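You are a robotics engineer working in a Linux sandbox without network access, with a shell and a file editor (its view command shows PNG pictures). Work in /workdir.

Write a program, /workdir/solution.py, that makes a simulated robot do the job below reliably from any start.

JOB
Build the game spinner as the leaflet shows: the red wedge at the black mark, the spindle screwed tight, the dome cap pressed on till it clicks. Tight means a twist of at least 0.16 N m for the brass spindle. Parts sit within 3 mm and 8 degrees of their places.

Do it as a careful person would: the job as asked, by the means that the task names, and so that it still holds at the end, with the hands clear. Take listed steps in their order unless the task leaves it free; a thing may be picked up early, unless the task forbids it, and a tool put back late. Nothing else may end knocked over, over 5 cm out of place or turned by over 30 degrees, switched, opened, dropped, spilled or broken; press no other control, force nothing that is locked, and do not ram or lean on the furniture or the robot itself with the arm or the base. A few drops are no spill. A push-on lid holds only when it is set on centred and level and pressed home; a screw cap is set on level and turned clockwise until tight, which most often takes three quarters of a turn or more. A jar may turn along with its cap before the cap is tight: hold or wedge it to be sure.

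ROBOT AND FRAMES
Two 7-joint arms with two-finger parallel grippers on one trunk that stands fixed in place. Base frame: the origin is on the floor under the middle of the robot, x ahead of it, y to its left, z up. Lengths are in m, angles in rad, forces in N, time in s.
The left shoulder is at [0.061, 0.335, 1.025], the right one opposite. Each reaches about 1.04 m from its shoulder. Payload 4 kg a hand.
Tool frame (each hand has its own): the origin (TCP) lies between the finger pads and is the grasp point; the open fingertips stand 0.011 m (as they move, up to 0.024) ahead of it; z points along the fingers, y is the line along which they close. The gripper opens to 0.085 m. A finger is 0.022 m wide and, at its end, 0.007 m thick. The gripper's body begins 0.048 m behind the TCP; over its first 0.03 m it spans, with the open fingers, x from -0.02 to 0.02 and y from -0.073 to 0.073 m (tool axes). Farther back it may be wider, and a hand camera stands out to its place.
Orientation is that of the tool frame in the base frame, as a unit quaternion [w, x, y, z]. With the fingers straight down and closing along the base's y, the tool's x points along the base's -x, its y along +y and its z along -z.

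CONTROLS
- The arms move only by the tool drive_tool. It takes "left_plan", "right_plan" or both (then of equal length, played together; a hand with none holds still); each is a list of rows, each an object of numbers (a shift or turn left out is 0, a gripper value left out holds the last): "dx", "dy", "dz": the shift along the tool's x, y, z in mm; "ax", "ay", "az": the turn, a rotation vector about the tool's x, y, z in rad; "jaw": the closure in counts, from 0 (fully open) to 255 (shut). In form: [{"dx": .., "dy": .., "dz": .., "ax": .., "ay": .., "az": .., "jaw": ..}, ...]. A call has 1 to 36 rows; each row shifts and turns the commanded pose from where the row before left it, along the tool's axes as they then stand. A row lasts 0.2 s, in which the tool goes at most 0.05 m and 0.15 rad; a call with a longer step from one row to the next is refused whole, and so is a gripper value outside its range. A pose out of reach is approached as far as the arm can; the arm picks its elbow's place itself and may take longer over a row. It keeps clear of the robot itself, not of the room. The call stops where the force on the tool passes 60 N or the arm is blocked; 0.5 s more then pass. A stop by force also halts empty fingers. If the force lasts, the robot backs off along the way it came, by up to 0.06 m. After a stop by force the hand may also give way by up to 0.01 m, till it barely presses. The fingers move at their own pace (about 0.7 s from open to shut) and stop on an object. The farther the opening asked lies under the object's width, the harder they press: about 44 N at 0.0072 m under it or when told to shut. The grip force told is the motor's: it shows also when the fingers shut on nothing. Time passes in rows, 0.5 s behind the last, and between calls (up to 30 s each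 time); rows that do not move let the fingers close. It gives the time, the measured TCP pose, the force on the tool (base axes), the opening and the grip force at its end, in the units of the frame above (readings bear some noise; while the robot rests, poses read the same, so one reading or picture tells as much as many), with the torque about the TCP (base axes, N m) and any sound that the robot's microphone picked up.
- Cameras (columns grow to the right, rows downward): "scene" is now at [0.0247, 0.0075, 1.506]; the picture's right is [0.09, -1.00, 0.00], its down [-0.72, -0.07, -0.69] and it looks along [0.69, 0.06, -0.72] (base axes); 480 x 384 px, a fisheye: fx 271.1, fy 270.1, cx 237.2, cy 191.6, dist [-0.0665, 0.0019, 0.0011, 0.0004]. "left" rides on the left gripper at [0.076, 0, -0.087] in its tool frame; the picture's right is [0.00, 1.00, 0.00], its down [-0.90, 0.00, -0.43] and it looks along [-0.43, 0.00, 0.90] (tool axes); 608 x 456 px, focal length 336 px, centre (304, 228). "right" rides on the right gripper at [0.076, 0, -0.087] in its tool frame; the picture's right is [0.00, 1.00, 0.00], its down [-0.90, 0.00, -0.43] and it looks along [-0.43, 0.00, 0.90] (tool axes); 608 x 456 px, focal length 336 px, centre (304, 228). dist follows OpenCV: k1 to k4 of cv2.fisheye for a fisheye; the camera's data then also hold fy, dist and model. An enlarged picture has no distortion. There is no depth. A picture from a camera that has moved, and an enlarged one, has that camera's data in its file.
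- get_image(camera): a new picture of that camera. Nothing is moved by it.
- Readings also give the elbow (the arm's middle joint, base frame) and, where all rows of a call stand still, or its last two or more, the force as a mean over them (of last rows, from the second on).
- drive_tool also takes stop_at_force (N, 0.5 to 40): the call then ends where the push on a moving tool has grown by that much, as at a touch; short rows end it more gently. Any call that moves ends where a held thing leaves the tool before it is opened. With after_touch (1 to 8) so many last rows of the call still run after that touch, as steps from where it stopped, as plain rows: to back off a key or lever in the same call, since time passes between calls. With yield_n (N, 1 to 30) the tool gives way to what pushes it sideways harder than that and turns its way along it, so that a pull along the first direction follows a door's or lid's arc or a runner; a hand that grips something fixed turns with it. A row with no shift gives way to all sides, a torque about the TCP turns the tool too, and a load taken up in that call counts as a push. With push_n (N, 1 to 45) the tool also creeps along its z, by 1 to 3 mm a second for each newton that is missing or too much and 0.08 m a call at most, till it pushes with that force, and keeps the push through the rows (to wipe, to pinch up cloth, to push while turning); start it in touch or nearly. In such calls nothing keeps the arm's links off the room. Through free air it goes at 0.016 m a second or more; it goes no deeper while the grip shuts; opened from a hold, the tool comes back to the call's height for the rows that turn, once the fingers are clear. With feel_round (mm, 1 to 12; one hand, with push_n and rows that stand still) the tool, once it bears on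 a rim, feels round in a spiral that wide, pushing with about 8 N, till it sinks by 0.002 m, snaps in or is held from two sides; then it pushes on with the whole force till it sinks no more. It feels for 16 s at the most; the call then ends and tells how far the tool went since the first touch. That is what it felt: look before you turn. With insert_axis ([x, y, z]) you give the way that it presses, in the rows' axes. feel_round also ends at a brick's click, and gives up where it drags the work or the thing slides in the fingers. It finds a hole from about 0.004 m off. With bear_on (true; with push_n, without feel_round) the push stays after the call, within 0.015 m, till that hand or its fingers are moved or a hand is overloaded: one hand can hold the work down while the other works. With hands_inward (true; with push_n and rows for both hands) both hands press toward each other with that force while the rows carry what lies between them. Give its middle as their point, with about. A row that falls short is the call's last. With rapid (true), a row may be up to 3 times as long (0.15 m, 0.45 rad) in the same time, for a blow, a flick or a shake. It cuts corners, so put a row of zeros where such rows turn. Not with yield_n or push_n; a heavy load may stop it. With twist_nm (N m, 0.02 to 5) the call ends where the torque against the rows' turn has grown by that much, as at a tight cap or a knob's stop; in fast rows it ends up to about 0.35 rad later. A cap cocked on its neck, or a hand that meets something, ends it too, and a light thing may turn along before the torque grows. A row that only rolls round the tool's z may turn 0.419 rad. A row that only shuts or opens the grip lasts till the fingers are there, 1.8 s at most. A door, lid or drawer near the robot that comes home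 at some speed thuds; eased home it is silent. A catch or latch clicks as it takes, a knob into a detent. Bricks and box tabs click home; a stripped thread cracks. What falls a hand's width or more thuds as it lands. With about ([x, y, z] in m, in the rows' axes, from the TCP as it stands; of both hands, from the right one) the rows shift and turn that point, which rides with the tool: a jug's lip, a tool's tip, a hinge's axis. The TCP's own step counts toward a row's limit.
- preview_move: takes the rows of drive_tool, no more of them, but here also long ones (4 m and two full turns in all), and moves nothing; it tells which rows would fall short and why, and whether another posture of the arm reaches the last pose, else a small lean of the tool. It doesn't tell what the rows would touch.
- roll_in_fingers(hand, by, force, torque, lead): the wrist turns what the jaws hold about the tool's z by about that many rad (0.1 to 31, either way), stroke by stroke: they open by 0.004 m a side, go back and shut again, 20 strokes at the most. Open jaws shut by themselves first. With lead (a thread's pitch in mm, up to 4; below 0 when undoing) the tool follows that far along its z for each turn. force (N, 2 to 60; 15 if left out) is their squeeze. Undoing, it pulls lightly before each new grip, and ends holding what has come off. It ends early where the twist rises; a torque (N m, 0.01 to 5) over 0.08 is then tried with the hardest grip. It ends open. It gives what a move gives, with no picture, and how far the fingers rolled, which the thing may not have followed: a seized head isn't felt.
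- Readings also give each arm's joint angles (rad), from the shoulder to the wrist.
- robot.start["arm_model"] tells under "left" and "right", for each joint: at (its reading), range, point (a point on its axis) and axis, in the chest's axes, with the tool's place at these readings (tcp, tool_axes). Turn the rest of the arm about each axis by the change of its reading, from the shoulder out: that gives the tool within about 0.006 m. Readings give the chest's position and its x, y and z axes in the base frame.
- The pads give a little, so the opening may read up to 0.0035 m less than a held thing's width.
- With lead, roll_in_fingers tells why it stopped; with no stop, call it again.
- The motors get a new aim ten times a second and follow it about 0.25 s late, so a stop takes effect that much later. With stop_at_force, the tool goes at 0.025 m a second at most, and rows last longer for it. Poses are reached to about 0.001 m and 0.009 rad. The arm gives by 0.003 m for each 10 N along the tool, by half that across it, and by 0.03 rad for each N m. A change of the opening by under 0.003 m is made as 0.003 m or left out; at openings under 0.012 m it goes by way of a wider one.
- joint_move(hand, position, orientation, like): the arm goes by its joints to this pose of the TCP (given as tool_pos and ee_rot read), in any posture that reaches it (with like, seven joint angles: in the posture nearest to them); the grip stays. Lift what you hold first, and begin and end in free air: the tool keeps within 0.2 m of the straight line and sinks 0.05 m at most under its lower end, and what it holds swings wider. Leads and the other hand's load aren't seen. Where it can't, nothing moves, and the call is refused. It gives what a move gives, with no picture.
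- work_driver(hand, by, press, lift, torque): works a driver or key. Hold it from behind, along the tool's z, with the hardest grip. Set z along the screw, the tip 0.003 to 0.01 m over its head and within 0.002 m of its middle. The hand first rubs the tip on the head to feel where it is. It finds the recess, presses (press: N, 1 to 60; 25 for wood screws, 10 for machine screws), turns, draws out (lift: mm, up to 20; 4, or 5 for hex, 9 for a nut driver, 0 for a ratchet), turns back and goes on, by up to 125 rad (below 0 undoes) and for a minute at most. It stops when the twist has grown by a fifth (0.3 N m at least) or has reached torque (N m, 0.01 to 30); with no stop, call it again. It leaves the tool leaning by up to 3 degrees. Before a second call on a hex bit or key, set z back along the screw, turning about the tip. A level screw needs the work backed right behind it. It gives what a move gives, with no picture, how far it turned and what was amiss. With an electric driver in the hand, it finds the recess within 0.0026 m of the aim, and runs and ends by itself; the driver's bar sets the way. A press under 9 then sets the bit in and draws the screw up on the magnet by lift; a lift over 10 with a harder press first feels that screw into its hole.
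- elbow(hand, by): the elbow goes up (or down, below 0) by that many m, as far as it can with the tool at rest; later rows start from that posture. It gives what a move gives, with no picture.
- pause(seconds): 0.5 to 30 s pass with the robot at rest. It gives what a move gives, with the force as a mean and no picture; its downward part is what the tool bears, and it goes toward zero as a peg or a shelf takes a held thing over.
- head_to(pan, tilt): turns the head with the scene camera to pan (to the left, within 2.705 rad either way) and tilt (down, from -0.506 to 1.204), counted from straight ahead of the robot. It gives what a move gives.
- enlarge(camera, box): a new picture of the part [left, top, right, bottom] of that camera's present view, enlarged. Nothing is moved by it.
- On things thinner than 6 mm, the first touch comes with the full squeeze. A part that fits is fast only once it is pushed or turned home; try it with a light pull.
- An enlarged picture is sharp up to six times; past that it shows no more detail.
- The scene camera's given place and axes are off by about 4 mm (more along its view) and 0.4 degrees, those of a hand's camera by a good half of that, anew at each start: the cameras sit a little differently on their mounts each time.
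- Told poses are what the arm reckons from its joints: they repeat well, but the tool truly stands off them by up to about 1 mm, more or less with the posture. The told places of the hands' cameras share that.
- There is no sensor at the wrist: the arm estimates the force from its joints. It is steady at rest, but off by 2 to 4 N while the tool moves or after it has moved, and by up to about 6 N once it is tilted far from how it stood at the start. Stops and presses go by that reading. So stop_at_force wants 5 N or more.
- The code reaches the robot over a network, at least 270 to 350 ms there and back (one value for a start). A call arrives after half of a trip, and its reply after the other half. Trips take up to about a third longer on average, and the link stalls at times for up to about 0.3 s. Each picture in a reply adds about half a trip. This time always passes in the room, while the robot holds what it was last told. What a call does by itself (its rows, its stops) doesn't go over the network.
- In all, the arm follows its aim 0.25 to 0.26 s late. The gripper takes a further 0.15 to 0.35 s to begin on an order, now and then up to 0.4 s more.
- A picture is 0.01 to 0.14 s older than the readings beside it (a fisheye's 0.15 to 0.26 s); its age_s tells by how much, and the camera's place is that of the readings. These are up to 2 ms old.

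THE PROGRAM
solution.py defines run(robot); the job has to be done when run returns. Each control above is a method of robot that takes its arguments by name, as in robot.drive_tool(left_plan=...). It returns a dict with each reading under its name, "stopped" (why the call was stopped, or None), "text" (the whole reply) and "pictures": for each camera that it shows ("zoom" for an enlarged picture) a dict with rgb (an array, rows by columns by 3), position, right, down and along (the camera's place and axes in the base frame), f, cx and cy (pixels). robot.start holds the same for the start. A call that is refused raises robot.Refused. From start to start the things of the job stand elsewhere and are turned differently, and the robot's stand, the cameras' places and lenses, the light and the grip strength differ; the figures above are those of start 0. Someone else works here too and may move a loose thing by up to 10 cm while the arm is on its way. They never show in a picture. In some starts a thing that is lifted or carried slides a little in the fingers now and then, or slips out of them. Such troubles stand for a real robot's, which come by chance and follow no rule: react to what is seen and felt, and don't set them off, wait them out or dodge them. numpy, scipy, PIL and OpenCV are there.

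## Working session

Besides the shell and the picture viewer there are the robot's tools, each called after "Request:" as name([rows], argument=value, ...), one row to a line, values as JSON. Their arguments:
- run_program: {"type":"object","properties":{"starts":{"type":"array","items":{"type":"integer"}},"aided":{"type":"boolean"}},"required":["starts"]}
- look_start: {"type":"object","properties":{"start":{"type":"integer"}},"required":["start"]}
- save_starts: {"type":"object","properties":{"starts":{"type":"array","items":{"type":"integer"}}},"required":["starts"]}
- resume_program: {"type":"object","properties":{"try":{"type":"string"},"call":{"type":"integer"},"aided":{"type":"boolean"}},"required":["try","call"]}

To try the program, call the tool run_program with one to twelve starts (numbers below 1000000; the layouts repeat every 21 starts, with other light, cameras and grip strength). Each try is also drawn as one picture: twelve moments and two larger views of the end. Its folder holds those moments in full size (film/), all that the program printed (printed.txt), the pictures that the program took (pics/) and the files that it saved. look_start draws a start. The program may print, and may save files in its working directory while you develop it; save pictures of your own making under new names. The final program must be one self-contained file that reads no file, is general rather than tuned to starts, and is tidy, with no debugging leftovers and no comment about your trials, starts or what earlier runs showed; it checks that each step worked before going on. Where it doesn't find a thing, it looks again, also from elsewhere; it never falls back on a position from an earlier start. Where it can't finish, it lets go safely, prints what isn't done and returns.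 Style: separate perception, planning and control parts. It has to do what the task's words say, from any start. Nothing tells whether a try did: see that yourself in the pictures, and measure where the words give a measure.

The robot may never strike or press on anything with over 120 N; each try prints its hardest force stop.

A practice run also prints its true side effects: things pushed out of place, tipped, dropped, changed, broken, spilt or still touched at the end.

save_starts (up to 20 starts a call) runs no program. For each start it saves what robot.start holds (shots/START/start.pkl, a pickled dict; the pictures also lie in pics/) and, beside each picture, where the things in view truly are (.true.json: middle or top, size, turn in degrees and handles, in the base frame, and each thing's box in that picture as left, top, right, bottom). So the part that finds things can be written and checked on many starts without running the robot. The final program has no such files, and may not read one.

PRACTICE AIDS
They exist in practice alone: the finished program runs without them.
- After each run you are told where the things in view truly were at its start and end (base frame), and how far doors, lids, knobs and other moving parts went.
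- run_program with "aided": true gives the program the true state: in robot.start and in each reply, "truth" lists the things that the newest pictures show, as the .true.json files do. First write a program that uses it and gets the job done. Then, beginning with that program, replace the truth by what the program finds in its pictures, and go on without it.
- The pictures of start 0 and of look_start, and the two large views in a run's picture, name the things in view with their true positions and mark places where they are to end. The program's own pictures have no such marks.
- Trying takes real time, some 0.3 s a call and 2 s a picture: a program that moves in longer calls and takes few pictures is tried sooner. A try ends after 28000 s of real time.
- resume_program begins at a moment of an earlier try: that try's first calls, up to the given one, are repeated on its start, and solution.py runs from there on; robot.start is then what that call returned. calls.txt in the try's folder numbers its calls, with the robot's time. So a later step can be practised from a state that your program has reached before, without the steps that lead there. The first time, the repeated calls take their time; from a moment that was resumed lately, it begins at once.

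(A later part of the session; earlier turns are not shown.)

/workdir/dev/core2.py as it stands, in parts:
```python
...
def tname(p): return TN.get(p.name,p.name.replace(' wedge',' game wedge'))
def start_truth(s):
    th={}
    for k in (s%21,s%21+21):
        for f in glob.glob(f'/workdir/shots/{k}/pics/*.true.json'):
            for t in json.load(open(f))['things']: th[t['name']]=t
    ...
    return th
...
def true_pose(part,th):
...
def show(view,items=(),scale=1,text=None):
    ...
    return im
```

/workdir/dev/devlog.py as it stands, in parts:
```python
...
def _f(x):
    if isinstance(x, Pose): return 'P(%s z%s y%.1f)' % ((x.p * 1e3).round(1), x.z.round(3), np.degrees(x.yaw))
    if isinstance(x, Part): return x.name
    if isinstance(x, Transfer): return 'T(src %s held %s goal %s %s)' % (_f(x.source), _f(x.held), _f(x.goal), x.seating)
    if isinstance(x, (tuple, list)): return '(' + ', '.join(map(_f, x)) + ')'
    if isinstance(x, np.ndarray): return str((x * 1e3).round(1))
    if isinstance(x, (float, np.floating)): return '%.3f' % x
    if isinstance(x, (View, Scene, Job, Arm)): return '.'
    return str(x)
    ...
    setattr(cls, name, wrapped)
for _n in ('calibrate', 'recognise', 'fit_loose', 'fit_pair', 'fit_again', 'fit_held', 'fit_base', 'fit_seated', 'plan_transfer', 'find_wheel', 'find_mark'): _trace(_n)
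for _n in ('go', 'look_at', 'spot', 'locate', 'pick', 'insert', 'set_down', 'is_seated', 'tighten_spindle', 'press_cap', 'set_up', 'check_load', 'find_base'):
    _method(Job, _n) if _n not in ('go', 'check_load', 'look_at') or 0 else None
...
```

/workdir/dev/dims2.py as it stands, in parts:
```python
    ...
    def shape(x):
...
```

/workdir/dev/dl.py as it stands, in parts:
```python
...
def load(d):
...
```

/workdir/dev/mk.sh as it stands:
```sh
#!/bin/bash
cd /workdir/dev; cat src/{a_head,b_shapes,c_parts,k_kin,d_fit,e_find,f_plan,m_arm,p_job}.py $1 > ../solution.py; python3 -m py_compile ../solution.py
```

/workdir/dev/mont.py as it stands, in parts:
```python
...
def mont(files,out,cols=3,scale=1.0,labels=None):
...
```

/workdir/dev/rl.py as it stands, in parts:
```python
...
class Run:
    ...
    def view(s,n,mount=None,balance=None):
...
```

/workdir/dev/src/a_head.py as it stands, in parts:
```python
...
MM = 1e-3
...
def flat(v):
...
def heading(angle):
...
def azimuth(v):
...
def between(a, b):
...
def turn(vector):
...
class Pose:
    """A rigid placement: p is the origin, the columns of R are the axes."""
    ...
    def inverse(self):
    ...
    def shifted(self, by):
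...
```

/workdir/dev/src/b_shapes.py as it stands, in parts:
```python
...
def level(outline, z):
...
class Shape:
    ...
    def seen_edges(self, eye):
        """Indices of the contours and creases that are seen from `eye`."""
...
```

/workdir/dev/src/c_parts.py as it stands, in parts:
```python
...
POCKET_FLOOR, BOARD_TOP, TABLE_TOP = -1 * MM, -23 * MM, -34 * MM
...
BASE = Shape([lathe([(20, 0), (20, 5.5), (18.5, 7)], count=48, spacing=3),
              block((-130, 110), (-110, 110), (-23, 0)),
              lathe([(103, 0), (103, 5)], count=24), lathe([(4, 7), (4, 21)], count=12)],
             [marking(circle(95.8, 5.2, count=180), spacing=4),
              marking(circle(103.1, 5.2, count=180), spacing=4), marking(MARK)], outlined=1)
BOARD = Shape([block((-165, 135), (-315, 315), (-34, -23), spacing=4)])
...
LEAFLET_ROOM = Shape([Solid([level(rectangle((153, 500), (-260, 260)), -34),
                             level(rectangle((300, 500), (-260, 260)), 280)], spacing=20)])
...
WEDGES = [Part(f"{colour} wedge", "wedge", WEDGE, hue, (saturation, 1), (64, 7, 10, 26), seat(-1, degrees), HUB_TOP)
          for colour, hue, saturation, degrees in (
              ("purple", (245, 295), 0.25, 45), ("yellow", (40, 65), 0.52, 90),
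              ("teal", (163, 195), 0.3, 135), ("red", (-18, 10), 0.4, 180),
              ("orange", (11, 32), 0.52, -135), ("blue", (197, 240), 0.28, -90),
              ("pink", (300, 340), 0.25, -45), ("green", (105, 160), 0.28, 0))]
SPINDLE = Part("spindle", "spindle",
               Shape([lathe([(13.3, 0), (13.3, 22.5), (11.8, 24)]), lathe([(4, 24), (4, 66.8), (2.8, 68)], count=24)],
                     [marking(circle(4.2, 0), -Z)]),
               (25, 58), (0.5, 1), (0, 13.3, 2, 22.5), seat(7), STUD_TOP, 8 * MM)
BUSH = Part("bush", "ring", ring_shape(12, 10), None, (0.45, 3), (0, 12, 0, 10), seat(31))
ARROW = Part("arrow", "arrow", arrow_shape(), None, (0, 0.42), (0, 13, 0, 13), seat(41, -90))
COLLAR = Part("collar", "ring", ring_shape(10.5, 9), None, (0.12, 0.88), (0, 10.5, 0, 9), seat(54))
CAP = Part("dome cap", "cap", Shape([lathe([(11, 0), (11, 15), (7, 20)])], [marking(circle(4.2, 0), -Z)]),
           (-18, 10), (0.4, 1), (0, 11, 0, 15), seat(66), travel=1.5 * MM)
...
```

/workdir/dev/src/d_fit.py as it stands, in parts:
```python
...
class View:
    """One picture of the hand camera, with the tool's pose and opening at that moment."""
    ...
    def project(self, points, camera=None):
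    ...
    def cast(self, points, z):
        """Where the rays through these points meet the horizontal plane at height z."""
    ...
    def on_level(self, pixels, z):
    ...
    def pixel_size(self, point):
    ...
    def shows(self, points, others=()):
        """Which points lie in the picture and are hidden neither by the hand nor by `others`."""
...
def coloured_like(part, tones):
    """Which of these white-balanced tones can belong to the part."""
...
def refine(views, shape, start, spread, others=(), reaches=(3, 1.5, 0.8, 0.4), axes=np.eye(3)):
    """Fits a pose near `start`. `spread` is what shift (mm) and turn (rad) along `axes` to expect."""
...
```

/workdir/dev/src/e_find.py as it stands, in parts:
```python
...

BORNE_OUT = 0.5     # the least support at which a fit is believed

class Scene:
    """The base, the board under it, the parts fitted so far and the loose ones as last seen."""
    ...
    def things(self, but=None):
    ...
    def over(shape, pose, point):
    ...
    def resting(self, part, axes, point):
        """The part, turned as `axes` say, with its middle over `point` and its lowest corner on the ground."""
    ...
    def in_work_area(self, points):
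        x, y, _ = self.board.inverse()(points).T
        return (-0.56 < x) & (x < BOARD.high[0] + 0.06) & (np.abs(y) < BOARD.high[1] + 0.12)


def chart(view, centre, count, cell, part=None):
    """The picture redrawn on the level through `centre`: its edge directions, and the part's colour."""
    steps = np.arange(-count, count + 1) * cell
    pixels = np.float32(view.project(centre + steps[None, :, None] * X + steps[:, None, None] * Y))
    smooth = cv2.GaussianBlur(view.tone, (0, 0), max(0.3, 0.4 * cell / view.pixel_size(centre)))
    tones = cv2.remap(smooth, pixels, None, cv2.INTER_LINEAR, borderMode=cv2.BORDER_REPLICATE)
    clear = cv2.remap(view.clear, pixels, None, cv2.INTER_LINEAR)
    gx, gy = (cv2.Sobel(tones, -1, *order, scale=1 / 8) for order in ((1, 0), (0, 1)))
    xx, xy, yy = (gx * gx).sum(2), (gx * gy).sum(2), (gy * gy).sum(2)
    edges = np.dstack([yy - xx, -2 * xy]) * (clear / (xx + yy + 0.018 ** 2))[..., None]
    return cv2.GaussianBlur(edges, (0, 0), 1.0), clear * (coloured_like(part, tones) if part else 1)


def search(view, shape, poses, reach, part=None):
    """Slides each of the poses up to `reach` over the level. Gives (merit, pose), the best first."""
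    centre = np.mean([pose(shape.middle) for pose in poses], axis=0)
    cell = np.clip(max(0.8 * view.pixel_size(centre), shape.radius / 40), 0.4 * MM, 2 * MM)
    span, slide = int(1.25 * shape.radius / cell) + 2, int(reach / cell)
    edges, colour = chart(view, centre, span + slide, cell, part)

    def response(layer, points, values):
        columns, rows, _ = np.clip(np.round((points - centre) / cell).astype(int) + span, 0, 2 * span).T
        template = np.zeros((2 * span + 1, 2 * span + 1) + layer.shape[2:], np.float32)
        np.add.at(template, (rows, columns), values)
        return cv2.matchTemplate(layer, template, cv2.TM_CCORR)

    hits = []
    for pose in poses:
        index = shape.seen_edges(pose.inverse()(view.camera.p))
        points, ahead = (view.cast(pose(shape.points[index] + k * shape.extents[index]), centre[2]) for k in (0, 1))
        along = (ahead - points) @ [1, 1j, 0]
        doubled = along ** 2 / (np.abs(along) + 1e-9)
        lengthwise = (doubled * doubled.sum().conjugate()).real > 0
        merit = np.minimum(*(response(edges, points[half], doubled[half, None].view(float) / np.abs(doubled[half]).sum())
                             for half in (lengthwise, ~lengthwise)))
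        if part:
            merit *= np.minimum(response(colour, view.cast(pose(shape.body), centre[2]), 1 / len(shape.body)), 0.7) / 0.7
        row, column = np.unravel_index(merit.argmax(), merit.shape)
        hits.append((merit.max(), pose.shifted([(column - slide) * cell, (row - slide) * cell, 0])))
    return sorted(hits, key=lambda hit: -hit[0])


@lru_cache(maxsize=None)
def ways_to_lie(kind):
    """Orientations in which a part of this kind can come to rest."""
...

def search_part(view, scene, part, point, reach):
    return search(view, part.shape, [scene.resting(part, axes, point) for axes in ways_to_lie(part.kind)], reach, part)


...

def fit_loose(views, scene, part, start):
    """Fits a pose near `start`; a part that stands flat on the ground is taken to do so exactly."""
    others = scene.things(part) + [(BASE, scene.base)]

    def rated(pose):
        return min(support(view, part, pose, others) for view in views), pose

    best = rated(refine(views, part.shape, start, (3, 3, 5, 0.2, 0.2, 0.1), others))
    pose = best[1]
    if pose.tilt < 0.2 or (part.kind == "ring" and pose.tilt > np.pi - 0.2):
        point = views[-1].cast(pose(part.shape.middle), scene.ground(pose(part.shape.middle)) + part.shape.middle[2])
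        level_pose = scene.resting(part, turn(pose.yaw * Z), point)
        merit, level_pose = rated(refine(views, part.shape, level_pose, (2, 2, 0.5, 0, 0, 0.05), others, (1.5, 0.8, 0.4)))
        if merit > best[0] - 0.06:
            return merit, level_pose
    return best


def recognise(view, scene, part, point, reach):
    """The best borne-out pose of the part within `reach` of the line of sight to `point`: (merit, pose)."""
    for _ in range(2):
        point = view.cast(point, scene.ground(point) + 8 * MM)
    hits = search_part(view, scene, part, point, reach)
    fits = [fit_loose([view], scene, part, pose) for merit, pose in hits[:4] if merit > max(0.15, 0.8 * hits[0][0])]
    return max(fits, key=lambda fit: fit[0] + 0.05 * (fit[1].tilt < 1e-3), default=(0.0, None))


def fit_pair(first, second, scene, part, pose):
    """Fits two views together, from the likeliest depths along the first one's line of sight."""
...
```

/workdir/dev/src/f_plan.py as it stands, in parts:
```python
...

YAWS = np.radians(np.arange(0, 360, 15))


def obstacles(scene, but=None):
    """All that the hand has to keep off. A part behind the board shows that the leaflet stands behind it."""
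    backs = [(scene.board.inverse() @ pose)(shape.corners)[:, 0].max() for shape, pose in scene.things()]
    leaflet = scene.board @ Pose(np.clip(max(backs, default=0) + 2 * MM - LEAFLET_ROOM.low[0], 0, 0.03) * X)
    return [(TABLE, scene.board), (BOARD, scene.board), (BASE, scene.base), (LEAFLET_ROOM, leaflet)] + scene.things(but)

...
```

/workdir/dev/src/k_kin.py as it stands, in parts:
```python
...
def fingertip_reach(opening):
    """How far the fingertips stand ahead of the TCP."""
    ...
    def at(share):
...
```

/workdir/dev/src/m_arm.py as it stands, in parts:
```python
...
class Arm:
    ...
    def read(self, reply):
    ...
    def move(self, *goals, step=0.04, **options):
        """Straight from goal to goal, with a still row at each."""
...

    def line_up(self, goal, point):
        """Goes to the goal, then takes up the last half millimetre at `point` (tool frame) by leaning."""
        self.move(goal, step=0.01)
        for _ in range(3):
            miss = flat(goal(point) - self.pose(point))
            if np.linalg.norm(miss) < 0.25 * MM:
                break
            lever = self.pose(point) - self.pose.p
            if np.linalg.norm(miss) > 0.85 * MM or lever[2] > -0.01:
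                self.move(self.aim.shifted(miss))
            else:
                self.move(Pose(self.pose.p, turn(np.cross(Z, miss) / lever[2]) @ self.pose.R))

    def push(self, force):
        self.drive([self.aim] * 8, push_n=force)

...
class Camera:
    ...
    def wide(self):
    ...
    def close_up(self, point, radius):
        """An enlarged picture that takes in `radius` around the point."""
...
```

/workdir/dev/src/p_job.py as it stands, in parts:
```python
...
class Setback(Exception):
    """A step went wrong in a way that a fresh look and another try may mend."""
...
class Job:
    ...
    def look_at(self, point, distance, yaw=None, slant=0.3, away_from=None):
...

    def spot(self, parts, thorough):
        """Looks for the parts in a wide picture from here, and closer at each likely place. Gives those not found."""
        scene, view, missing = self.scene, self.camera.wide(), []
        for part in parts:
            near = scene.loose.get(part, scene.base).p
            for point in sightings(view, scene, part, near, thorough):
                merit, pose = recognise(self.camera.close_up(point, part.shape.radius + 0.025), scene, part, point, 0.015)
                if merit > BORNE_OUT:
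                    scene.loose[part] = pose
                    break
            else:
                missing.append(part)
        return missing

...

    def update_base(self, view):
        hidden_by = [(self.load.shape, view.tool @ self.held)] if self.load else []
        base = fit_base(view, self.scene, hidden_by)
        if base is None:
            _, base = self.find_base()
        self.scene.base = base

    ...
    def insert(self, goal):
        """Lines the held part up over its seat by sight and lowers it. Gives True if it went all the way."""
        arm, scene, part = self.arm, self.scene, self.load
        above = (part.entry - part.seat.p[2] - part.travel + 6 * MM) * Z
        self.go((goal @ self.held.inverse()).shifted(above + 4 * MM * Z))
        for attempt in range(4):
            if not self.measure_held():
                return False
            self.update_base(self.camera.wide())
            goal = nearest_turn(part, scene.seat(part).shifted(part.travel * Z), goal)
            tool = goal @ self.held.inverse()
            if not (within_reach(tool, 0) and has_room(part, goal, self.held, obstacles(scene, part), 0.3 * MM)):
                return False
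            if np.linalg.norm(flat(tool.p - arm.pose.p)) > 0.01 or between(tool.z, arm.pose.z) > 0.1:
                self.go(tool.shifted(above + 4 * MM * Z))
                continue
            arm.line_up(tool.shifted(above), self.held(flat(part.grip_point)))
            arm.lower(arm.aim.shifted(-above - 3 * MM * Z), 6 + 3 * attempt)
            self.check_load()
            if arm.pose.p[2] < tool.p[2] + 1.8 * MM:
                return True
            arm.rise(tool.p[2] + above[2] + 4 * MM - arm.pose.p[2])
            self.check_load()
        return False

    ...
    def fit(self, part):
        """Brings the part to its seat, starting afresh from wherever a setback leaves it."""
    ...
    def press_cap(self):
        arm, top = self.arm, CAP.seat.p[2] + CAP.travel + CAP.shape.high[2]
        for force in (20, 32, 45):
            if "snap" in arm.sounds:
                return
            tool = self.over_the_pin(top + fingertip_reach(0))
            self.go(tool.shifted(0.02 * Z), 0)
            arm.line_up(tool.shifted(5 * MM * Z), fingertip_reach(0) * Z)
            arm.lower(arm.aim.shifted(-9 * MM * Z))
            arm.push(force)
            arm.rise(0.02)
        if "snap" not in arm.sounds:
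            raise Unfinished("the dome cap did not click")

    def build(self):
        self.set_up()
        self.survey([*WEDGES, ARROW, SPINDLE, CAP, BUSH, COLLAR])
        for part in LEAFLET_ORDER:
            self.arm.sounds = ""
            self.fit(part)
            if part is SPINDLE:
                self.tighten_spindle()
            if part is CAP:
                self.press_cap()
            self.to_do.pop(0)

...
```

```bash
cd /workdir/dev; python3 - <<'EOF'
s=open('src/e_find.py').read()
a=s.index('def search(view'); b=s.index('@lru_cache(maxsize=None)\ndef ways_to_lie')
s=s[:a]+'''def slide_over(view, shape, poses, reach, part=None):
    """Slides each pose up to `reach` over the level. Gives a map of merits for each, and the map's shifts."""
    centre = np.mean([pose(shape.middle) for pose in poses], axis=0)
    cell = np.clip(max(0.8 * view.pixel_size(centre), shape.radius / 40), 0.4 * MM, 2 * MM)
    span, slide = int(1.25 * shape.radius / cell) + 2, int(reach / cell)
    edges, colour = chart(view, centre, span + slide, cell, part)

    def response(layer, points, values):
        columns, rows, _ = np.clip(np.round((points - centre) / cell).astype(int) + span, 0, 2 * span).T
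        template = np.zeros((2 * span + 1, 2 * span + 1) + layer.shape[2:], np.float32)
        np.add.at(template, (rows, columns), values)
        return cv2.matchTemplate(layer, template, cv2.TM_CCORR)

    def merits(pose):
        index = shape.seen_edges(pose.inverse()(view.camera.p))
        points, ahead = (view.cast(pose(shape.points[index] + k * shape.extents[index]), centre[2]) for k in (0, 1))
        along = (ahead - points) @ [1, 1j, 0]
        doubled = along ** 2 / (np.abs(along) + 1e-9)
        lengthwise = (doubled * doubled.sum().conjugate()).real > 0
        merit = np.minimum(*(response(edges, points[half], doubled[half, None].view(float) / np.abs(doubled[half]).sum())
                             for half in (lengthwise, ~lengthwise)))
        if part:
            body = view.cast(pose(shape.body), centre[2])
            merit *= np.minimum(response(colour, body, 1 / len(body)) / 0.7, 1)
        return merit

    return np.array([merits(pose) for pose in poses]), grid(slide, cell)


def search(view, shape, poses, reach, part=None):
    """Each of the poses where it fits best within `reach`: (merit, pose), the best first."""
    maps, shifts = slide_over(view, shape, poses, reach, part)
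    return sorted(((merits.max(), pose.shifted(shifts.reshape(-1, 3)[merits.argmax()]))
                   for merits, pose in zip(maps, poses)), key=lambda hit: -hit[0])


'''+s[b:]
s=s.replace('''def chart(view, centre, count, cell, part=None):
    """The picture redrawn on the level through `centre`: its edge directions, and the part's colour."""
    steps = np.arange(-count, count + 1) * cell
    pixels = np.float32(view.project(centre + steps[None, :, None] * X + steps[:, None, None] * Y))
''','''def grid(count, cell):
    steps = np.arange(-count, count + 1) * cell
    return steps[None, :, None] * X + steps[:, None, None] * Y


def chart(view, centre, count, cell, part=None):
    """The picture redrawn on the level through `centre`: its edge directions, and the part's colour."""
    pixels = np.float32(view.project(centre + grid(count, cell)))
''')
a=s.index('def search_part('); b=s.index('def fit_loose')
s=s[:a]+'''def resting_poses(scene, part, point):
    return [scene.resting(part, axes, point) for axes in ways_to_lie(part.kind)]


def sightings(view, scene, part, on_base, tile=0.08):
    """Points in a wide picture at which the part may lie, the likeliest first."""
    like = cv2.erode(np.uint8(coloured_like(part, view.tone) * view.clear), np.ones((3, 3)))
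    contrast = cv2.morphologyEx(view.tone, cv2.MORPH_GRADIENT, np.ones((7, 7))).max(2)
    points = view.on_level(1.0 * np.argwhere(like * (contrast > 0.12))[:, ::-1], scene.board.p[2] + BOARD_TOP)
    tiles, counts = np.unique(np.round(points[scene.in_work_area(points)] / tile), axis=0, return_counts=True)
    others, hits = scene.things(part), []
    for centre in tile * tiles[counts > 8]:
        poses = resting_poses(scene, part, centre)
        maps, shifts = slide_over(view, part.shape, poses, 0.55 * tile, part)
        best = maps.max(0)
        for row, column in np.argwhere((best > 0.15) & (best == cv2.dilate(best, np.ones((15, 15))))):
            pose = poses[maps[:, row, column].argmax()].shifted(shifts[row, column])
            hits.append((best[row, column], pose))
    places = []
    for merit, pose in sorted(hits, key=lambda hit: -hit[0]):
        point = pose(part.shape.middle)
        if (len(places) < 12 and scene.in_work_area(point) and (on_base or not scene.over(BASE, scene.base, point))
                and all(np.linalg.norm(point - other) > part.shape.radius for _, other in places)
                and view.shows(pose(part.shape.body), others).mean() > 0.3):
            places.append((merit + recognise(view, scene, part, point, 0.008)[0], point))
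    return [point for _, point in sorted(places, key=lambda place: -place[0])[:4]]


'''+s[b:]
s=s.replace("hits = search_part(view, scene, part, point, reach)","hits = search(view, part.shape, resting_poses(scene, part, point), reach, part)")
open('src/e_find.py','w').write(s)
EOF
cat > t_spot.py <<'EOF'
from core2 import *
import pickle,time
C=pickle.load(open('cal007.pkl','rb'))
for s in (C if len(sys.argv)<2 else map(int,sys.argv[1:])):
    log,pics=load('../runs/007_start%d'%s); c=C[s]; th=start_truth(s)
    V={p['tag']:View(p['pic'],0.0853,Pose(c[0],c[1]),c[4]) for p in pics}
    scene=Scene(Pose(c[2],c[3])); out=[]; T=time.time()
    scene.board=refine([V['board']],BOARD,scene.base,(5,5,0,0,0,0.03),[(BASE,scene.base)],(6,3,1.5))
    print(s)
    for p in WEDGES: scene.loose[p]=true_pose(p,th)
    for part in [ARROW,SPINDLE,CAP,BUSH,COLLAR]:
        tc=np.array(th[tname(part)]['centre']); o=part.name[:6]; tm=1
        for tag in ('board','front','back'):
            v=V[tag]
            if not v.shows(np.array([tc]))[0]: continue
            t=time.time(); S=sightings(v,scene,part,False); t=time.time()-t
            rank=[i for i,p in enumerate(S) if np.linalg.norm(p-tc)<0.02]
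            o+=' %s:%s/%d(%.0fs)'%(tag[0:2],rank[0] if rank else '-',len(S),t)
            if rank:
                m,pose=recognise(v,scene,part,S[rank[0]],0.01)
                if pose is not None:
                    o+=' m%.2f tilt %d/%d'%(m,np.degrees(pose.tilt),th[tname(part)]['tilt']); scene.loose[part]=pose
        print('  ',o)
    print('  total',round(time.time()-T))
EOF
export OMP_NUM_THREADS=1 OPENBLAS_NUM_THREADS=1; (python3 t_spot.py 0 7 12 > o1.txt 2>&1 &  python3 t_spot.py 16 19 20 > o2.txt 2>&1; wait); cat o1.txt o2.txt
```

```text
0
   arrow bo:0/3(9s) m0.64 tilt 0/0
   spindl bo:0/4(11s) m0.64 tilt 0/0 fr:0/1(3s) m0.61 tilt 0/0
   dome c fr:0/1(1s) m0.57 tilt 175/0
   bush bo:0/4(15s) m0.80 tilt 46/44 fr:0/4(16s) m0.88 tilt 44/44
   collar bo:0/4(15s) m0.84 tilt 12/0 fr:0/4(16s) m0.77 tilt 16/0
  total 89
7
   arrow bo:0/4(14s) m0.84 tilt 0/0
   spindl bo:0/4(12s) m0.78 tilt 88/90 fr:0/2(3s) m0.79 tilt 90/90
   dome c fr:0/1(1s) m0.82 tilt 0/0
   bush bo:0/4(18s) m0.99 tilt 0/0 fr:0/4(16s) m0.85 tilt 0/0
   collar bo:0/4(14s) m0.86 tilt 0/0 fr:0/4(13s) m0.72 tilt 0/0
  total 95
12
   arrow bo:-/2(13s)
   spindl bo:0/4(9s) m0.59 tilt 91/90 fr:0/1(2s) m0.77 tilt 90/90
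   dome c fr:0/1(1s) m0.43 tilt 0/0
   bush bo:1/4(17s) m0.39 tilt 91/39 ba:-/4(20s)
   collar bo:0/4(17s) m0.87 tilt 0/0
  total 81
16
   arrow bo:0/4(21s) m0.77 tilt 0/0
   spindl bo:0/4(12s) m0.66 tilt 87/88 fr:0/1(2s) m0.61 tilt 86/88
   dome c fr:0/1(1s) m0.81 tilt 3/0
   bush bo:0/4(15s) m0.91 tilt 11/0 fr:0/4(15s) m0.82 tilt 0/0
   collar bo:3/4(16s) m0.61 tilt 88/90 fr:3/4(14s) m0.45 tilt 41/90
  total 100
19
   arrow bo:0/3(12s) m0.74 tilt 0/0
   spindl bo:0/4(13s) m0.82 tilt 98/90 fr:0/2(4s) m0.65 tilt 101/90
   dome c bo:0/4(4s) m0.73 tilt 0/0 fr:0/1(1s) m0.68 tilt 0/0
   bush bo:0/4(16s) m0.75 tilt 0/0 ba:0/4(16s) m0.69 tilt 0/0
   collar bo:0/4(14s) m0.96 tilt 0/0 fr:0/4(12s) m0.73 tilt 12/0
  total 97
20
   arrow bo:3/4(13s)
   spindl bo:-/4(13s) fr:-/2(4s)
   dome c bo:0/4(3s) m0.76 tilt 0/0 fr:0/1(1s) m0.60 tilt 0/0
   bush bo:0/4(14s) m0.77 tilt 17/0 fr:0/4(15s) m0.66 tilt 0/0
   collar fr:0/4(13s) m0.66 tilt 0/0
  total 78
```

```bash
cd /workdir/dev; cat > t6.py <<'EOF'
from core2 import *
import pickle,time
C=pickle.load(open('cal007.pkl','rb'))
ims=[];L=[]
for s,part,tag in ((16,COLLAR,'front'),(12,BUSH,'back'),(20,SPINDLE,'front'),(20,ARROW,'board')):
    log,pics=load('../runs/007_start%d'%s); c=C[s]; th=start_truth(s)
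    v=[View(p['pic'],0.0853,Pose(c[0],c[1]),c[4]) for p in pics if p['tag']==tag][0]
    scene=Scene(Pose(c[2],c[3]))
    for p in WEDGES: scene.loose[p]=true_pose(p,th)
    tc=np.array(th[tname(part)]['centre'])
    S=sightings(v,scene,part,False); items=[]
    for p in S+[tc]:
        m,pose=recognise(v,scene,part,p,0.008)
        h=search(v,part.shape,resting_poses(scene,part,p),0.008,part)[0]
        print(s,part.name,(p-tc).round(3),'search %.2f fit %.2f'%(h[0],m),pose and round(np.degrees(pose.tilt)))
        if pose: items.append((part.shape,pose,(0,0,255) if p is tc else (0,255,0)))
    ims.append(show(v,items,1.3)); L.append('%d %s'%(s,part.name))
mont(ims,'m.png',2,1,L)
EOF
python3 t6.py
```

```text
16 collar [-0.018 -0.053  0.001] search 0.49 fit 0.80 92
16 collar [-0.028 -0.332  0.001] search 0.39 fit 0.74 61
16 collar [-0.151 -0.371  0.001] search 0.36 fit 0.59 82
16 collar [-0.134 -0.087 -0.001] search 0.47 fit 0.42 25
16 collar [0. 0. 0.] search 0.45 fit 0.45 22
12 bush [0.052 0.257 0.002] search 0.37 fit 0.49 71
12 bush [0.053 0.052 0.001] search 0.35 fit 0.50 86
12 bush [ 0.046 -0.09   0.001] search 0.34 fit 0.52 44
12 bush [-0.035 -0.273  0.001] search 0.21 fit 0.45 87
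12 bush [0. 0. 0.] search 0.32 fit 0.39 47
20 spindle [ 0.016 -0.03  -0.012] search 0.41 fit 0.37 89
20 spindle [ 0.036  0.011 -0.011] search 0.38 fit 0.37 82
20 spindle [0. 0. 0.] search 0.40 fit 0.59 105
20 arrow [-0.006 -0.575 -0.011] search 0.17 fit 0.20 0
20 arrow [ 0.224 -0.617 -0.011] search 0.15 fit 0.17 0
20 arrow [ 0.128 -0.605 -0.011] search 0.16 fit 0.16 0
20 arrow [0.    0.001 0.   ] search 0.15 fit 0.00 None
20 arrow [0. 0. 0.] search 0.14 fit 0.00 None
```

View /workdir/dev/m.png

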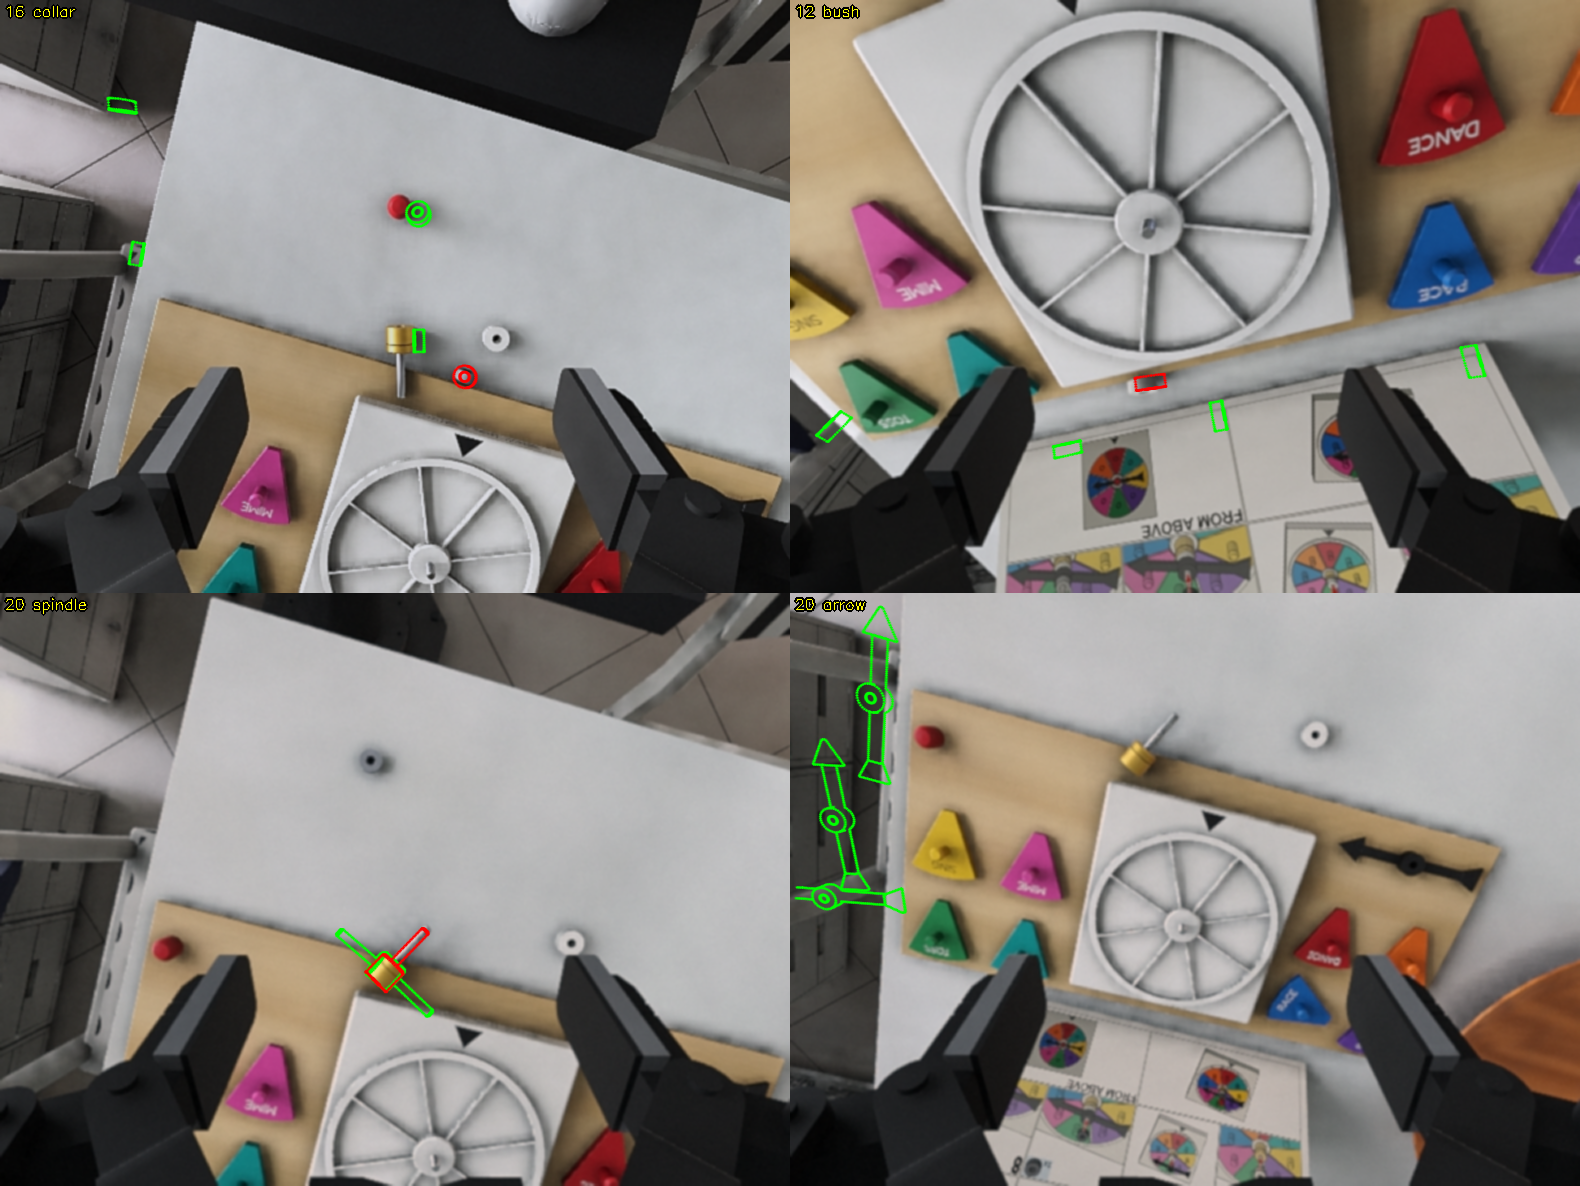

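```bash
cd /workdir/dev; python3 - <<'EOF'
s=open('src/e_find.py').read()
s=s.replace('''        merit = np.minimum(*(response(edges, points[half], doubled[half, None].view(float) / np.abs(doubled[half]).sum())
                             for half in (lengthwise, ~lengthwise)))
''','''        groups = (lengthwise, ~lengthwise) if part and part.is_round else (slice(None),)
        merit = np.min([response(edges, points[group], doubled[group, None].view(float) / np.abs(doubled[group]).sum())
                        for group in groups], axis=0)
''')
s=s.replace("all(np.linalg.norm(point - other) > part.shape.radius for _, other in places)","all(np.linalg.norm(point - other) > 0.015 for _, other in places)")
s=s.replace("(len(places) < 12 and","(len(places) < 14 and")
s=s.replace("key=lambda place: -place[0])[:4]]","key=lambda place: -place[0])]")
s=s.replace('''        return (-0.56 < x) & (x < BOARD.high[0] + 0.06) & (np.abs(y) < BOARD.high[1] + 0.12)''',
'''        behind = np.where(np.abs(y) < LEAFLET_ROOM.high[1], 0.04, 0.12)
        return (-0.56 < x) & (x < BOARD.high[0] + behind) & (np.abs(y) < BOARD.high[1] + 0.12)''')
s=s.replace("BORNE_OUT = 0.5     # the least support at which a fit is believed","BORNE_OUT = 0.45    # the least support at which a fit is believed\nBEYOND_DOUBT = 0.7  # the support at which the search for a part ends")
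open('src/e_find.py','w').write(s)

s=open('src/p_job.py').read()
a=s.index('    def spot('); b=s.index('    def update_base')
s=s[:a]+'''    def spot(self, view, part, thorough, ruled_out=()):
        """Looks closer at the places where a wide picture hints at the part. Gives (merit, pose), the best first."""
        finds = []
        points = [point for point in sightings(view, self.scene, part, thorough)
                  if all(np.linalg.norm(flat(point - other)) > 0.015 for other in ruled_out)]
        for point in points[:7 if thorough else 4]:
            finds.append(recognise(self.camera.close_up(point, part.shape.radius + 0.025), self.scene, part, point, 0.02))
            if finds[-1][0] > BEYOND_DOUBT:
                break
        return sorted((find for find in finds if find[0] > BORNE_OUT), key=lambda find: -find[0])

    def tour(self, stations):
        """Gives a wide picture from each of the stations that the arm can get to."""
        for x, y, distance, yaw in stations:
            try:
                self.look_at(self.scene.board([x, y, BOARD_TOP]), distance, yaw, 0.25)
            except Setback:
                continue
            yield self.camera.wide()

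    def survey(self):
        """Notes where the parts lie, so that the hand can keep off them."""
        merits = dict.fromkeys([*WEDGES, ARROW, SPINDLE, CAP, BUSH, COLLAR], 0.0)
        for view in self.tour(STATIONS[:6]):
            for part in merits:
                for merit, pose in self.spot(view, part, False)[:1] if merits[part] < BEYOND_DOUBT else ():
                    if merit > merits[part]:
                        merits[part], self.scene.loose[part] = merit, pose
            if min(merits.values()) > BEYOND_DOUBT:
                break

    def measure(self, part, guess):
        """The part's pose from close by, if it lies about as guessed; else None."""
        scene, point = self.scene, guess(part.shape.middle)
        self.look_at(point, 0.22)
        first = self.camera.close_up(point, part.shape.radius + 0.025)
        merit, pose = max(fit_loose([first], scene, part, guess), recognise(first, scene, part, point, 0.02), key=lambda fit: fit[0])
        if merit > BORNE_OUT - 0.1 and (pose.tilt > 1e-3 or merit < BEYOND_DOUBT):
            point = pose(part.shape.middle)
            self.look_at(point, 0.22, azimuth(-self.arm.pose.x), 0.3, first.camera.p)
            second = self.camera.close_up(point, part.shape.radius + 0.025)
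            merit, pose = fit_pair(first, second, scene, part, pose)
        return pose if merit > BORNE_OUT else None

    def guesses(self, part, ruled_out):
        """Poses that the loose part may have: as last seen, then close to that, then anywhere on the table."""
        last, stations = self.scene.loose.pop(part, None), STATIONS
        if last:
            yield last
            ruled_out.clear()
            x, y, _ = self.scene.board.inverse()(last(part.shape.middle))
            stations = [(x, y, 0.34, None)] + sorted(STATIONS, key=lambda station: np.hypot(station[0] - x, station[1] - y))
        for view in self.tour(stations):
            yield from (pose for _, pose in self.spot(view, part, True, ruled_out))

    def locate(self, part):
        """The loose part's exact pose."""
        ruled_out = []
        for guess in self.guesses(part, ruled_out):
            with suppress(Setback):
                pose = self.measure(part, guess)
                if pose:
                    self.scene.loose[part] = pose
                    return pose
            ruled_out.append(guess(part.shape.middle))
        raise Setback(f"the {part.name} was not found")

'''+s[b:]
s=s.replace("        self.survey([*WEDGES, ARROW, SPINDLE, CAP, BUSH, COLLAR])\n","        self.survey()\n")
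s=s.replace("arm.line_up(tool.shifted(above), self.held(flat(part.grip_point)))","arm.line_up(tool.shifted(above), self.held(flat(part.grip_point)), part.kind == \"wedge\")")
s=s.replace("arm.line_up(tool.shifted(5 * MM * Z), fingertip_reach(0) * Z)","arm.move(tool.shifted(5 * MM * Z), step=0.01)")
open('src/p_job.py','w').write(s)

s=open('src/f_plan.py').read()
s=s.replace('''YAWS = np.radians(np.arange(0, 360, 15))
''','''YAWS = np.radians(np.arange(0, 360, 15))

# Where to search from: the point looked at in the board's frame, the distance, and the heading.
STATIONS = [(0, 0.21, 0.36, 0.4), (0, -0.21, 0.36, 0.4), (-0.29, -0.12, 0.4, 0.4), (-0.29, 0.17, 0.4, 0.4),
            (0.14, 0, 0.28, 0.4), (-0.16, 0, 0.28, 1.6), (-0.42, -0.1, 0.34, 2.1), (-0.42, 0.2, 0.34, 3.1),
            (0.14, 0.2, 0.28, -1.6), (0.14, -0.2, 0.28, -1.6), (0, 0, 0.3, 3.1), (-0.22, -0.2, 0.3, -1.6),
            (-0.22, 0.2, 0.3, -1.6), (0.14, 0, 0.24, 1.6), (0.14, 0, 0.24, -1.6)]
''')
open('src/f_plan.py','w').write(s)

s=open('src/m_arm.py').read()
a=s.index('    def line_up('); b=s.index('    def push(')
s=s[:a]+'''    def line_up(self, goal, point, finely):
        """Brings `point` (tool frame) over its place at the goal; `finely` takes up the last half millimetre by leaning."""
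        self.move(goal, step=0.01)
        for _ in range(2):
            miss = flat(goal(point) - self.pose(point))
            lever = self.pose(point) - self.pose.p
            if np.linalg.norm(miss) > 0.85 * MM:
                self.move(self.aim.shifted(miss))
            elif finely and np.linalg.norm(miss) > 0.3 * MM and lever[2] < -0.01 and between(self.pose.z, goal.z) < 0.02:
                self.move(Pose(self.aim.p, turn(np.cross(Z, miss) / lever[2]) @ self.aim.R))

'''+s[b:]
open('src/m_arm.py','w').write(s)
s=open('devlog.py').read()
s=s.replace("'spot', 'locate',","'survey', 'measure', 'locate',")
s=s.replace("for _n in ('calibrate', 'recognise',","for _n in ('calibrate', 'sightings', 'recognise',")
s=s.replace("    if isinstance(x, np.ndarray): return str((x * 1e3).round(1))","    if isinstance(x, np.ndarray): return str((x * 1e3).round(0))")
open('devlog.py','w').write(s)
EOF
./mk.sh devlog.py
```

```text
(no output)
```

Request:
run_program(starts=[0,7,12,16])

```text
start 0: the program ran to its end; ended at 1007 s after 366 calls; force stops 0; side effects: none; picture: runs/015_start0/film.png
truly, at the start (base frame, m): spinner base middle [0.695, 0.37, 0.783], turned -90.0 degrees; red game wedge middle [0.687, 0.542, 0.774], turned -90.0 degrees; teal game wedge middle [0.792, 0.198, 0.774], turned -90.0 degrees; yellow game wedge middle [0.687, 0.102, 0.774], turned -90.0 degrees; purple game wedge middle [0.792, 0.638, 0.774], turned -90.0 degrees; green game wedge middle [0.792, 0.102, 0.774], turned -90.0 degrees; pink game wedge middle [0.687, 0.198, 0.774], turned -90.0 degrees; blue game wedge middle [0.792, 0.542, 0.774], turned -90.0 degrees; orange game wedge middle [0.687, 0.638, 0.774], turned -90.0 degrees; nylon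 bush middle [0.534, 0.342, 0.762], turned -178.0 degrees; spinner arrow middle [0.58, 0.592, 0.767], turned -90.0 degrees; top collar middle [0.485, 0.187, 0.754], turned 148.0 degrees; brass spindle middle [0.58, 0.22, 0.795], turned -90.0 degrees; dome cap middle [0.388, 0.279, 0.76], turned 130.0 degrees; spinner board middle [0.69, 0.37, 0.755], turned -90.0 degrees
truly, at the end (base frame, m): spinner base middle [0.695, 0.37, 0.783], turned -90.0 degrees; red game wedge middle [0.647, 0.37, 0.796], turned 90.0 degrees; teal game wedge middle [0.664, 0.41, 0.796], turned 45.0 degrees; yellow game wedge middle [0.704, 0.428, 0.796], turned 0.0 degrees; purple game wedge middle [0.746, 0.411, 0.796], turned -45.0 degrees; green game wedge middle [0.762, 0.37, 0.796], turned -90.0 degrees; pink game wedge middle [0.746, 0.329, 0.796], turned -135.0 degrees; blue game wedge middle [0.705, 0.311, 0.796], turned 180.0 degrees; orange game wedge middle [0.664, 0.329, 0.796], turned 135.0 degrees; nylon bush middle [0.705, 0.37, 0.82], turned -40.0 degrees; spinner arrow middle [0.705, 0.369, 0.831], turned -90.0 degrees; top collar middle [0.704, 0.37, 0.842], turned 176.0 degrees; brass spindle middle [0.705, 0.37, 0.825], turned -76.0 degrees; dome cap middle [0.705, 0.37, 0.86], turned 144.0 degrees; spinner board middle [0.69, 0.37, 0.755], turned -90.0 degrees; spinner leaflet middle [0.972, 0.398, 0.883], turned -87.0 degrees
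cpu 179 s

start 7: the program ran to its end; ended at 1026 s after 362 calls; force stops 0; side effects: none; picture: runs/015_start7/film.png
truly, at the start (base frame, m): spinner base middle [0.662, 0.365, 0.783], turned -91.0 degrees; red game wedge middle [0.658, 0.537, 0.774], turned -91.0 degrees; teal game wedge middle [0.754, 0.19, 0.774], turned -91.0 degrees; yellow game wedge middle [0.647, 0.097, 0.774], turned -91.0 degrees; purple game wedge middle [0.766, 0.63, 0.774], turned -91.0 degrees; green game wedge middle [0.752, 0.094, 0.774], turned -91.0 degrees; pink game wedge middle [0.649, 0.193, 0.774], turned -91.0 degrees; blue game wedge middle [0.763, 0.534, 0.774], turned -91.0 degrees; orange game wedge middle [0.661, 0.633, 0.774], turned -91.0 degrees; nylon bush middle [0.512, 0.338, 0.766], turned 40.0 degrees; spinner arrow middle [0.552, 0.589, 0.767], turned -91.0 degrees; top collar middle [0.435, 0.378, 0.754], turned 13.0 degrees; brass spindle middle [0.449, 0.213, 0.763], turned -126.0 degrees; dome cap middle [0.379, 0.101, 0.76], turned 3.0 degrees; spinner board middle [0.657, 0.365, 0.755], turned -91.0 degrees; spinner leaflet middle [0.934, 0.37, 0.883], turned -90.0 degrees
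truly, at the end (base frame, m): spinner base middle [0.662, 0.364, 0.783], turned -92.0 degrees; red game wedge middle [0.614, 0.366, 0.796], turned 88.0 degrees; teal game wedge middle [0.632, 0.407, 0.796], turned 44.0 degrees; yellow game wedge middle [0.673, 0.422, 0.796], turned -2.0 degrees; purple game wedge middle [0.714, 0.404, 0.796], turned -46.0 degrees; green game wedge middle [0.729, 0.362, 0.796], turned -92.0 degrees; pink game wedge middle [0.711, 0.322, 0.796], turned -137.0 degrees; blue game wedge middle [0.67, 0.306, 0.796], turned 178.0 degrees; orange game wedge middle [0.629, 0.324, 0.796], turned 133.0 degrees; nylon bush middle [0.672, 0.364, 0.82], turned 99.0 degrees; spinner arrow middle [0.672, 0.364, 0.831], turned -92.0 degrees; top collar middle [0.672, 0.364, 0.842], turned 11.0 degrees; brass spindle middle [0.672, 0.364, 0.825], turned -122.0 degrees; dome cap middle [0.672, 0.364, 0.86], turned 31.0 degrees; spinner board middle [0.657, 0.365, 0.755], turned -91.0 degrees; spinner leaflet middle [0.934, 0.37, 0.883], turned -90.0 degrees
cpu 191 s

start 12: the program ran to its end; ended at 1360 s after 572 calls; force stops 0; side effects: none; picture: runs/015_start12/film.png
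truly, at the start (base frame, m): spinner base middle [0.645, 0.37, 0.783], turned -90.0 degrees; red game wedge middle [0.637, 0.542, 0.774], turned -90.0 degrees; teal game wedge middle [0.742, 0.198, 0.774], turned -90.0 degrees; yellow game wedge middle [0.637, 0.102, 0.774], turned -90.0 degrees; purple game wedge middle [0.742, 0.638, 0.774], turned -90.0 degrees; green game wedge middle [0.742, 0.102, 0.774], turned -90.0 degrees; pink game wedge middle [0.637, 0.198, 0.774], turned -90.0 degrees; blue game wedge middle [0.742, 0.542, 0.774], turned -90.0 degrees; orange game wedge middle [0.637, 0.638, 0.774], turned -90.0 degrees; nylon bush middle [0.797, 0.312, 0.761], turned 69.0 degrees; spinner arrow middle [0.53, 0.592, 0.767], turned -90.0 degrees; top collar middle [0.53, 0.125, 0.765], turned -90.0 degrees; brass spindle middle [0.439, 0.245, 0.763], turned 52.0 degrees; dome cap middle [0.343, 0.246, 0.76], turned -112.0 degrees; spinner board middle [0.64, 0.37, 0.755], turned -90.0 degrees
truly, at the end (base frame, m): spinner base middle [0.645, 0.37, 0.783], turned -90.0 degrees; red game wedge middle [0.597, 0.369, 0.796], turned 90.0 degrees; teal game wedge middle [0.614, 0.41, 0.796], turned 45.0 degrees; yellow game wedge middle [0.655, 0.427, 0.796], turned 0.0 degrees; purple game wedge middle [0.696, 0.41, 0.796], turned -45.0 degrees; green game wedge middle [0.713, 0.369, 0.796], turned -90.0 degrees; pink game wedge middle [0.696, 0.329, 0.796], turned -135.0 degrees; blue game wedge middle [0.655, 0.311, 0.796], turned 180.0 degrees; orange game wedge middle [0.614, 0.328, 0.796], turned 135.0 degrees; nylon bush middle [0.655, 0.37, 0.82], turned -26.0 degrees; spinner arrow middle [0.655, 0.37, 0.831], turned -90.0 degrees; top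 collar middle [0.655, 0.369, 0.842], turned -60.0 degrees; brass spindle middle [0.655, 0.37, 0.825], turned -138.0 degrees; dome cap middle [0.655, 0.37, 0.86], turned -97.0 degrees; spinner board middle [0.64, 0.37, 0.755], turned -90.0 degrees; spinner leaflet middle [0.934, 0.37, 0.883], turned -90.0 degrees
357 orange wedge pick: the part is no longer where it was
cpu 268 s

start 16: the program ran to its end; ended at 1597 s after 607 calls; force stops 0; side effects: spin collar is still touched; picture: runs/015_start16/film.png
truly, at the start (base frame, m): spinner base middle [0.595, 0.37, 0.783], turned -90.0 degrees; red game wedge middle [0.587, 0.542, 0.774], turned -90.0 degrees; teal game wedge middle [0.692, 0.198, 0.774], turned -90.0 degrees; yellow game wedge middle [0.587, 0.102, 0.774], turned -90.0 degrees; purple game wedge middle [0.692, 0.638, 0.774], turned -90.0 degrees; green game wedge middle [0.692, 0.102, 0.774], turned -90.0 degrees; pink game wedge middle [0.587, 0.198, 0.774], turned -90.0 degrees; blue game wedge middle [0.692, 0.542, 0.774], turned -90.0 degrees; orange game wedge middle [0.587, 0.638, 0.774], turned -90.0 degrees; nylon bush middle [0.388, 0.373, 0.755], turned 101.0 degrees; spinner arrow middle [0.48, 0.592, 0.767], turned -90.0 degrees; top collar middle [0.43, 0.355, 0.76], turned 87.0 degrees; brass spindle middle [0.434, 0.291, 0.765], turned -150.0 degrees; dome cap middle [0.295, 0.249, 0.76], turned 177.0 degrees; spinner board middle [0.59, 0.37, 0.755], turned -90.0 degrees
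truly, at the end (base frame, m): spinner base middle [0.595, 0.37, 0.783], turned -90.0 degrees; red game wedge middle [0.547, 0.37, 0.796], turned 90.0 degrees; teal game wedge middle [0.564, 0.411, 0.796], turned 45.0 degrees; yellow game wedge middle [0.605, 0.428, 0.796], turned 0.0 degrees; purple game wedge middle [0.646, 0.411, 0.796], turned -45.0 degrees; green game wedge middle [0.663, 0.37, 0.796], turned -90.0 degrees; pink game wedge middle [0.646, 0.329, 0.796], turned -135.0 degrees; blue game wedge middle [0.605, 0.312, 0.796], turned 180.0 degrees; orange game wedge middle [0.564, 0.328, 0.796], turned 135.0 degrees; nylon bush middle [0.605, 0.371, 0.82], turned 102.0 degrees; spinner arrow middle [0.605, 0.37, 0.832], turned -90.0 degrees; top collar middle [0.36, 0.406, 0.778], turned -117.0 degrees; brass spindle middle [0.605, 0.37, 0.825], turned -126.0 degrees; dome cap middle [0.295, 0.249, 0.76], turned 177.0 degrees; spinner board middle [0.59, 0.37, 0.755], turned -90.0 degrees
113 purple wedge pick: the part is no longer where it was
169 yellow wedge pick: the part is no longer where it was
200 yellow wedge pick: the part is no longer where it was
435 bush pick: the fingers met something on their way down
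550 arrow pick: the part is no longer where it was
Stopped: row 1 steps farther than a row can; nothing moved. Not done: fit the collar, fit the dome cap.
Traceback (most recent call last):
  File "solution.py", line 1516, in run
    try: _run(rec)
         ~~~~^^^^^
  File "solution.py", line 1433, in run
    job.withdraw()
    ~~~~~~~~~~~~^^
  File "solution.py", line 1422, in withdraw
    self.set_down()
    ~~~~~~~~~~~~~^^
  File "solution.py", line 1474, in wrapped
    try: r = fn(self, *a, **k)
             ~~^^^^^^^^^^^^^^^
  File "solution.py", line 1337, in set_down
    self.go((goal @ self.held.inverse()).shifted(0.015 * Z))
    ~~~~~~~^^^^^^^^^^^^^^^^^^^^^^^^^^^^^^^^^^^^^^^^^^^^^^^^^
  File "solution.py", line 1120, in go
    stopped = stopped or arm.move(*([last] if last.p[2] > goal.p[2] + MM else []), goal)
                         ~~~~~~~~^^^^^^^^^^^^^^^^^^^^^^^^^^^^^^^^^^^^^^^^^^^^^^^^^^^^^^^
  File "solution.py", line 1034, in move
    return self.drive(poses[1:], **options)
           ~~~~~~~~~~^^^^^^^^^^^^^^^^^^^^^^
  File "solution.py", line 1016, in drive
    stopped = self.read(self.robot.drive_tool(**{f"{self.side}_plan": rows}, **options))
                        ~~~~~~~~~~~~~~~~~~~~~^^^^^^^^^^^^^^^^^^^^^^^^^^^^^^^^^^^^^^^^^^
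  File "solution.py", line 1506, in call
    r = getattr(s._r, name)(**k)
Refused: row 1 steps farther than a row can; nothing moved

cpu 445 s
```

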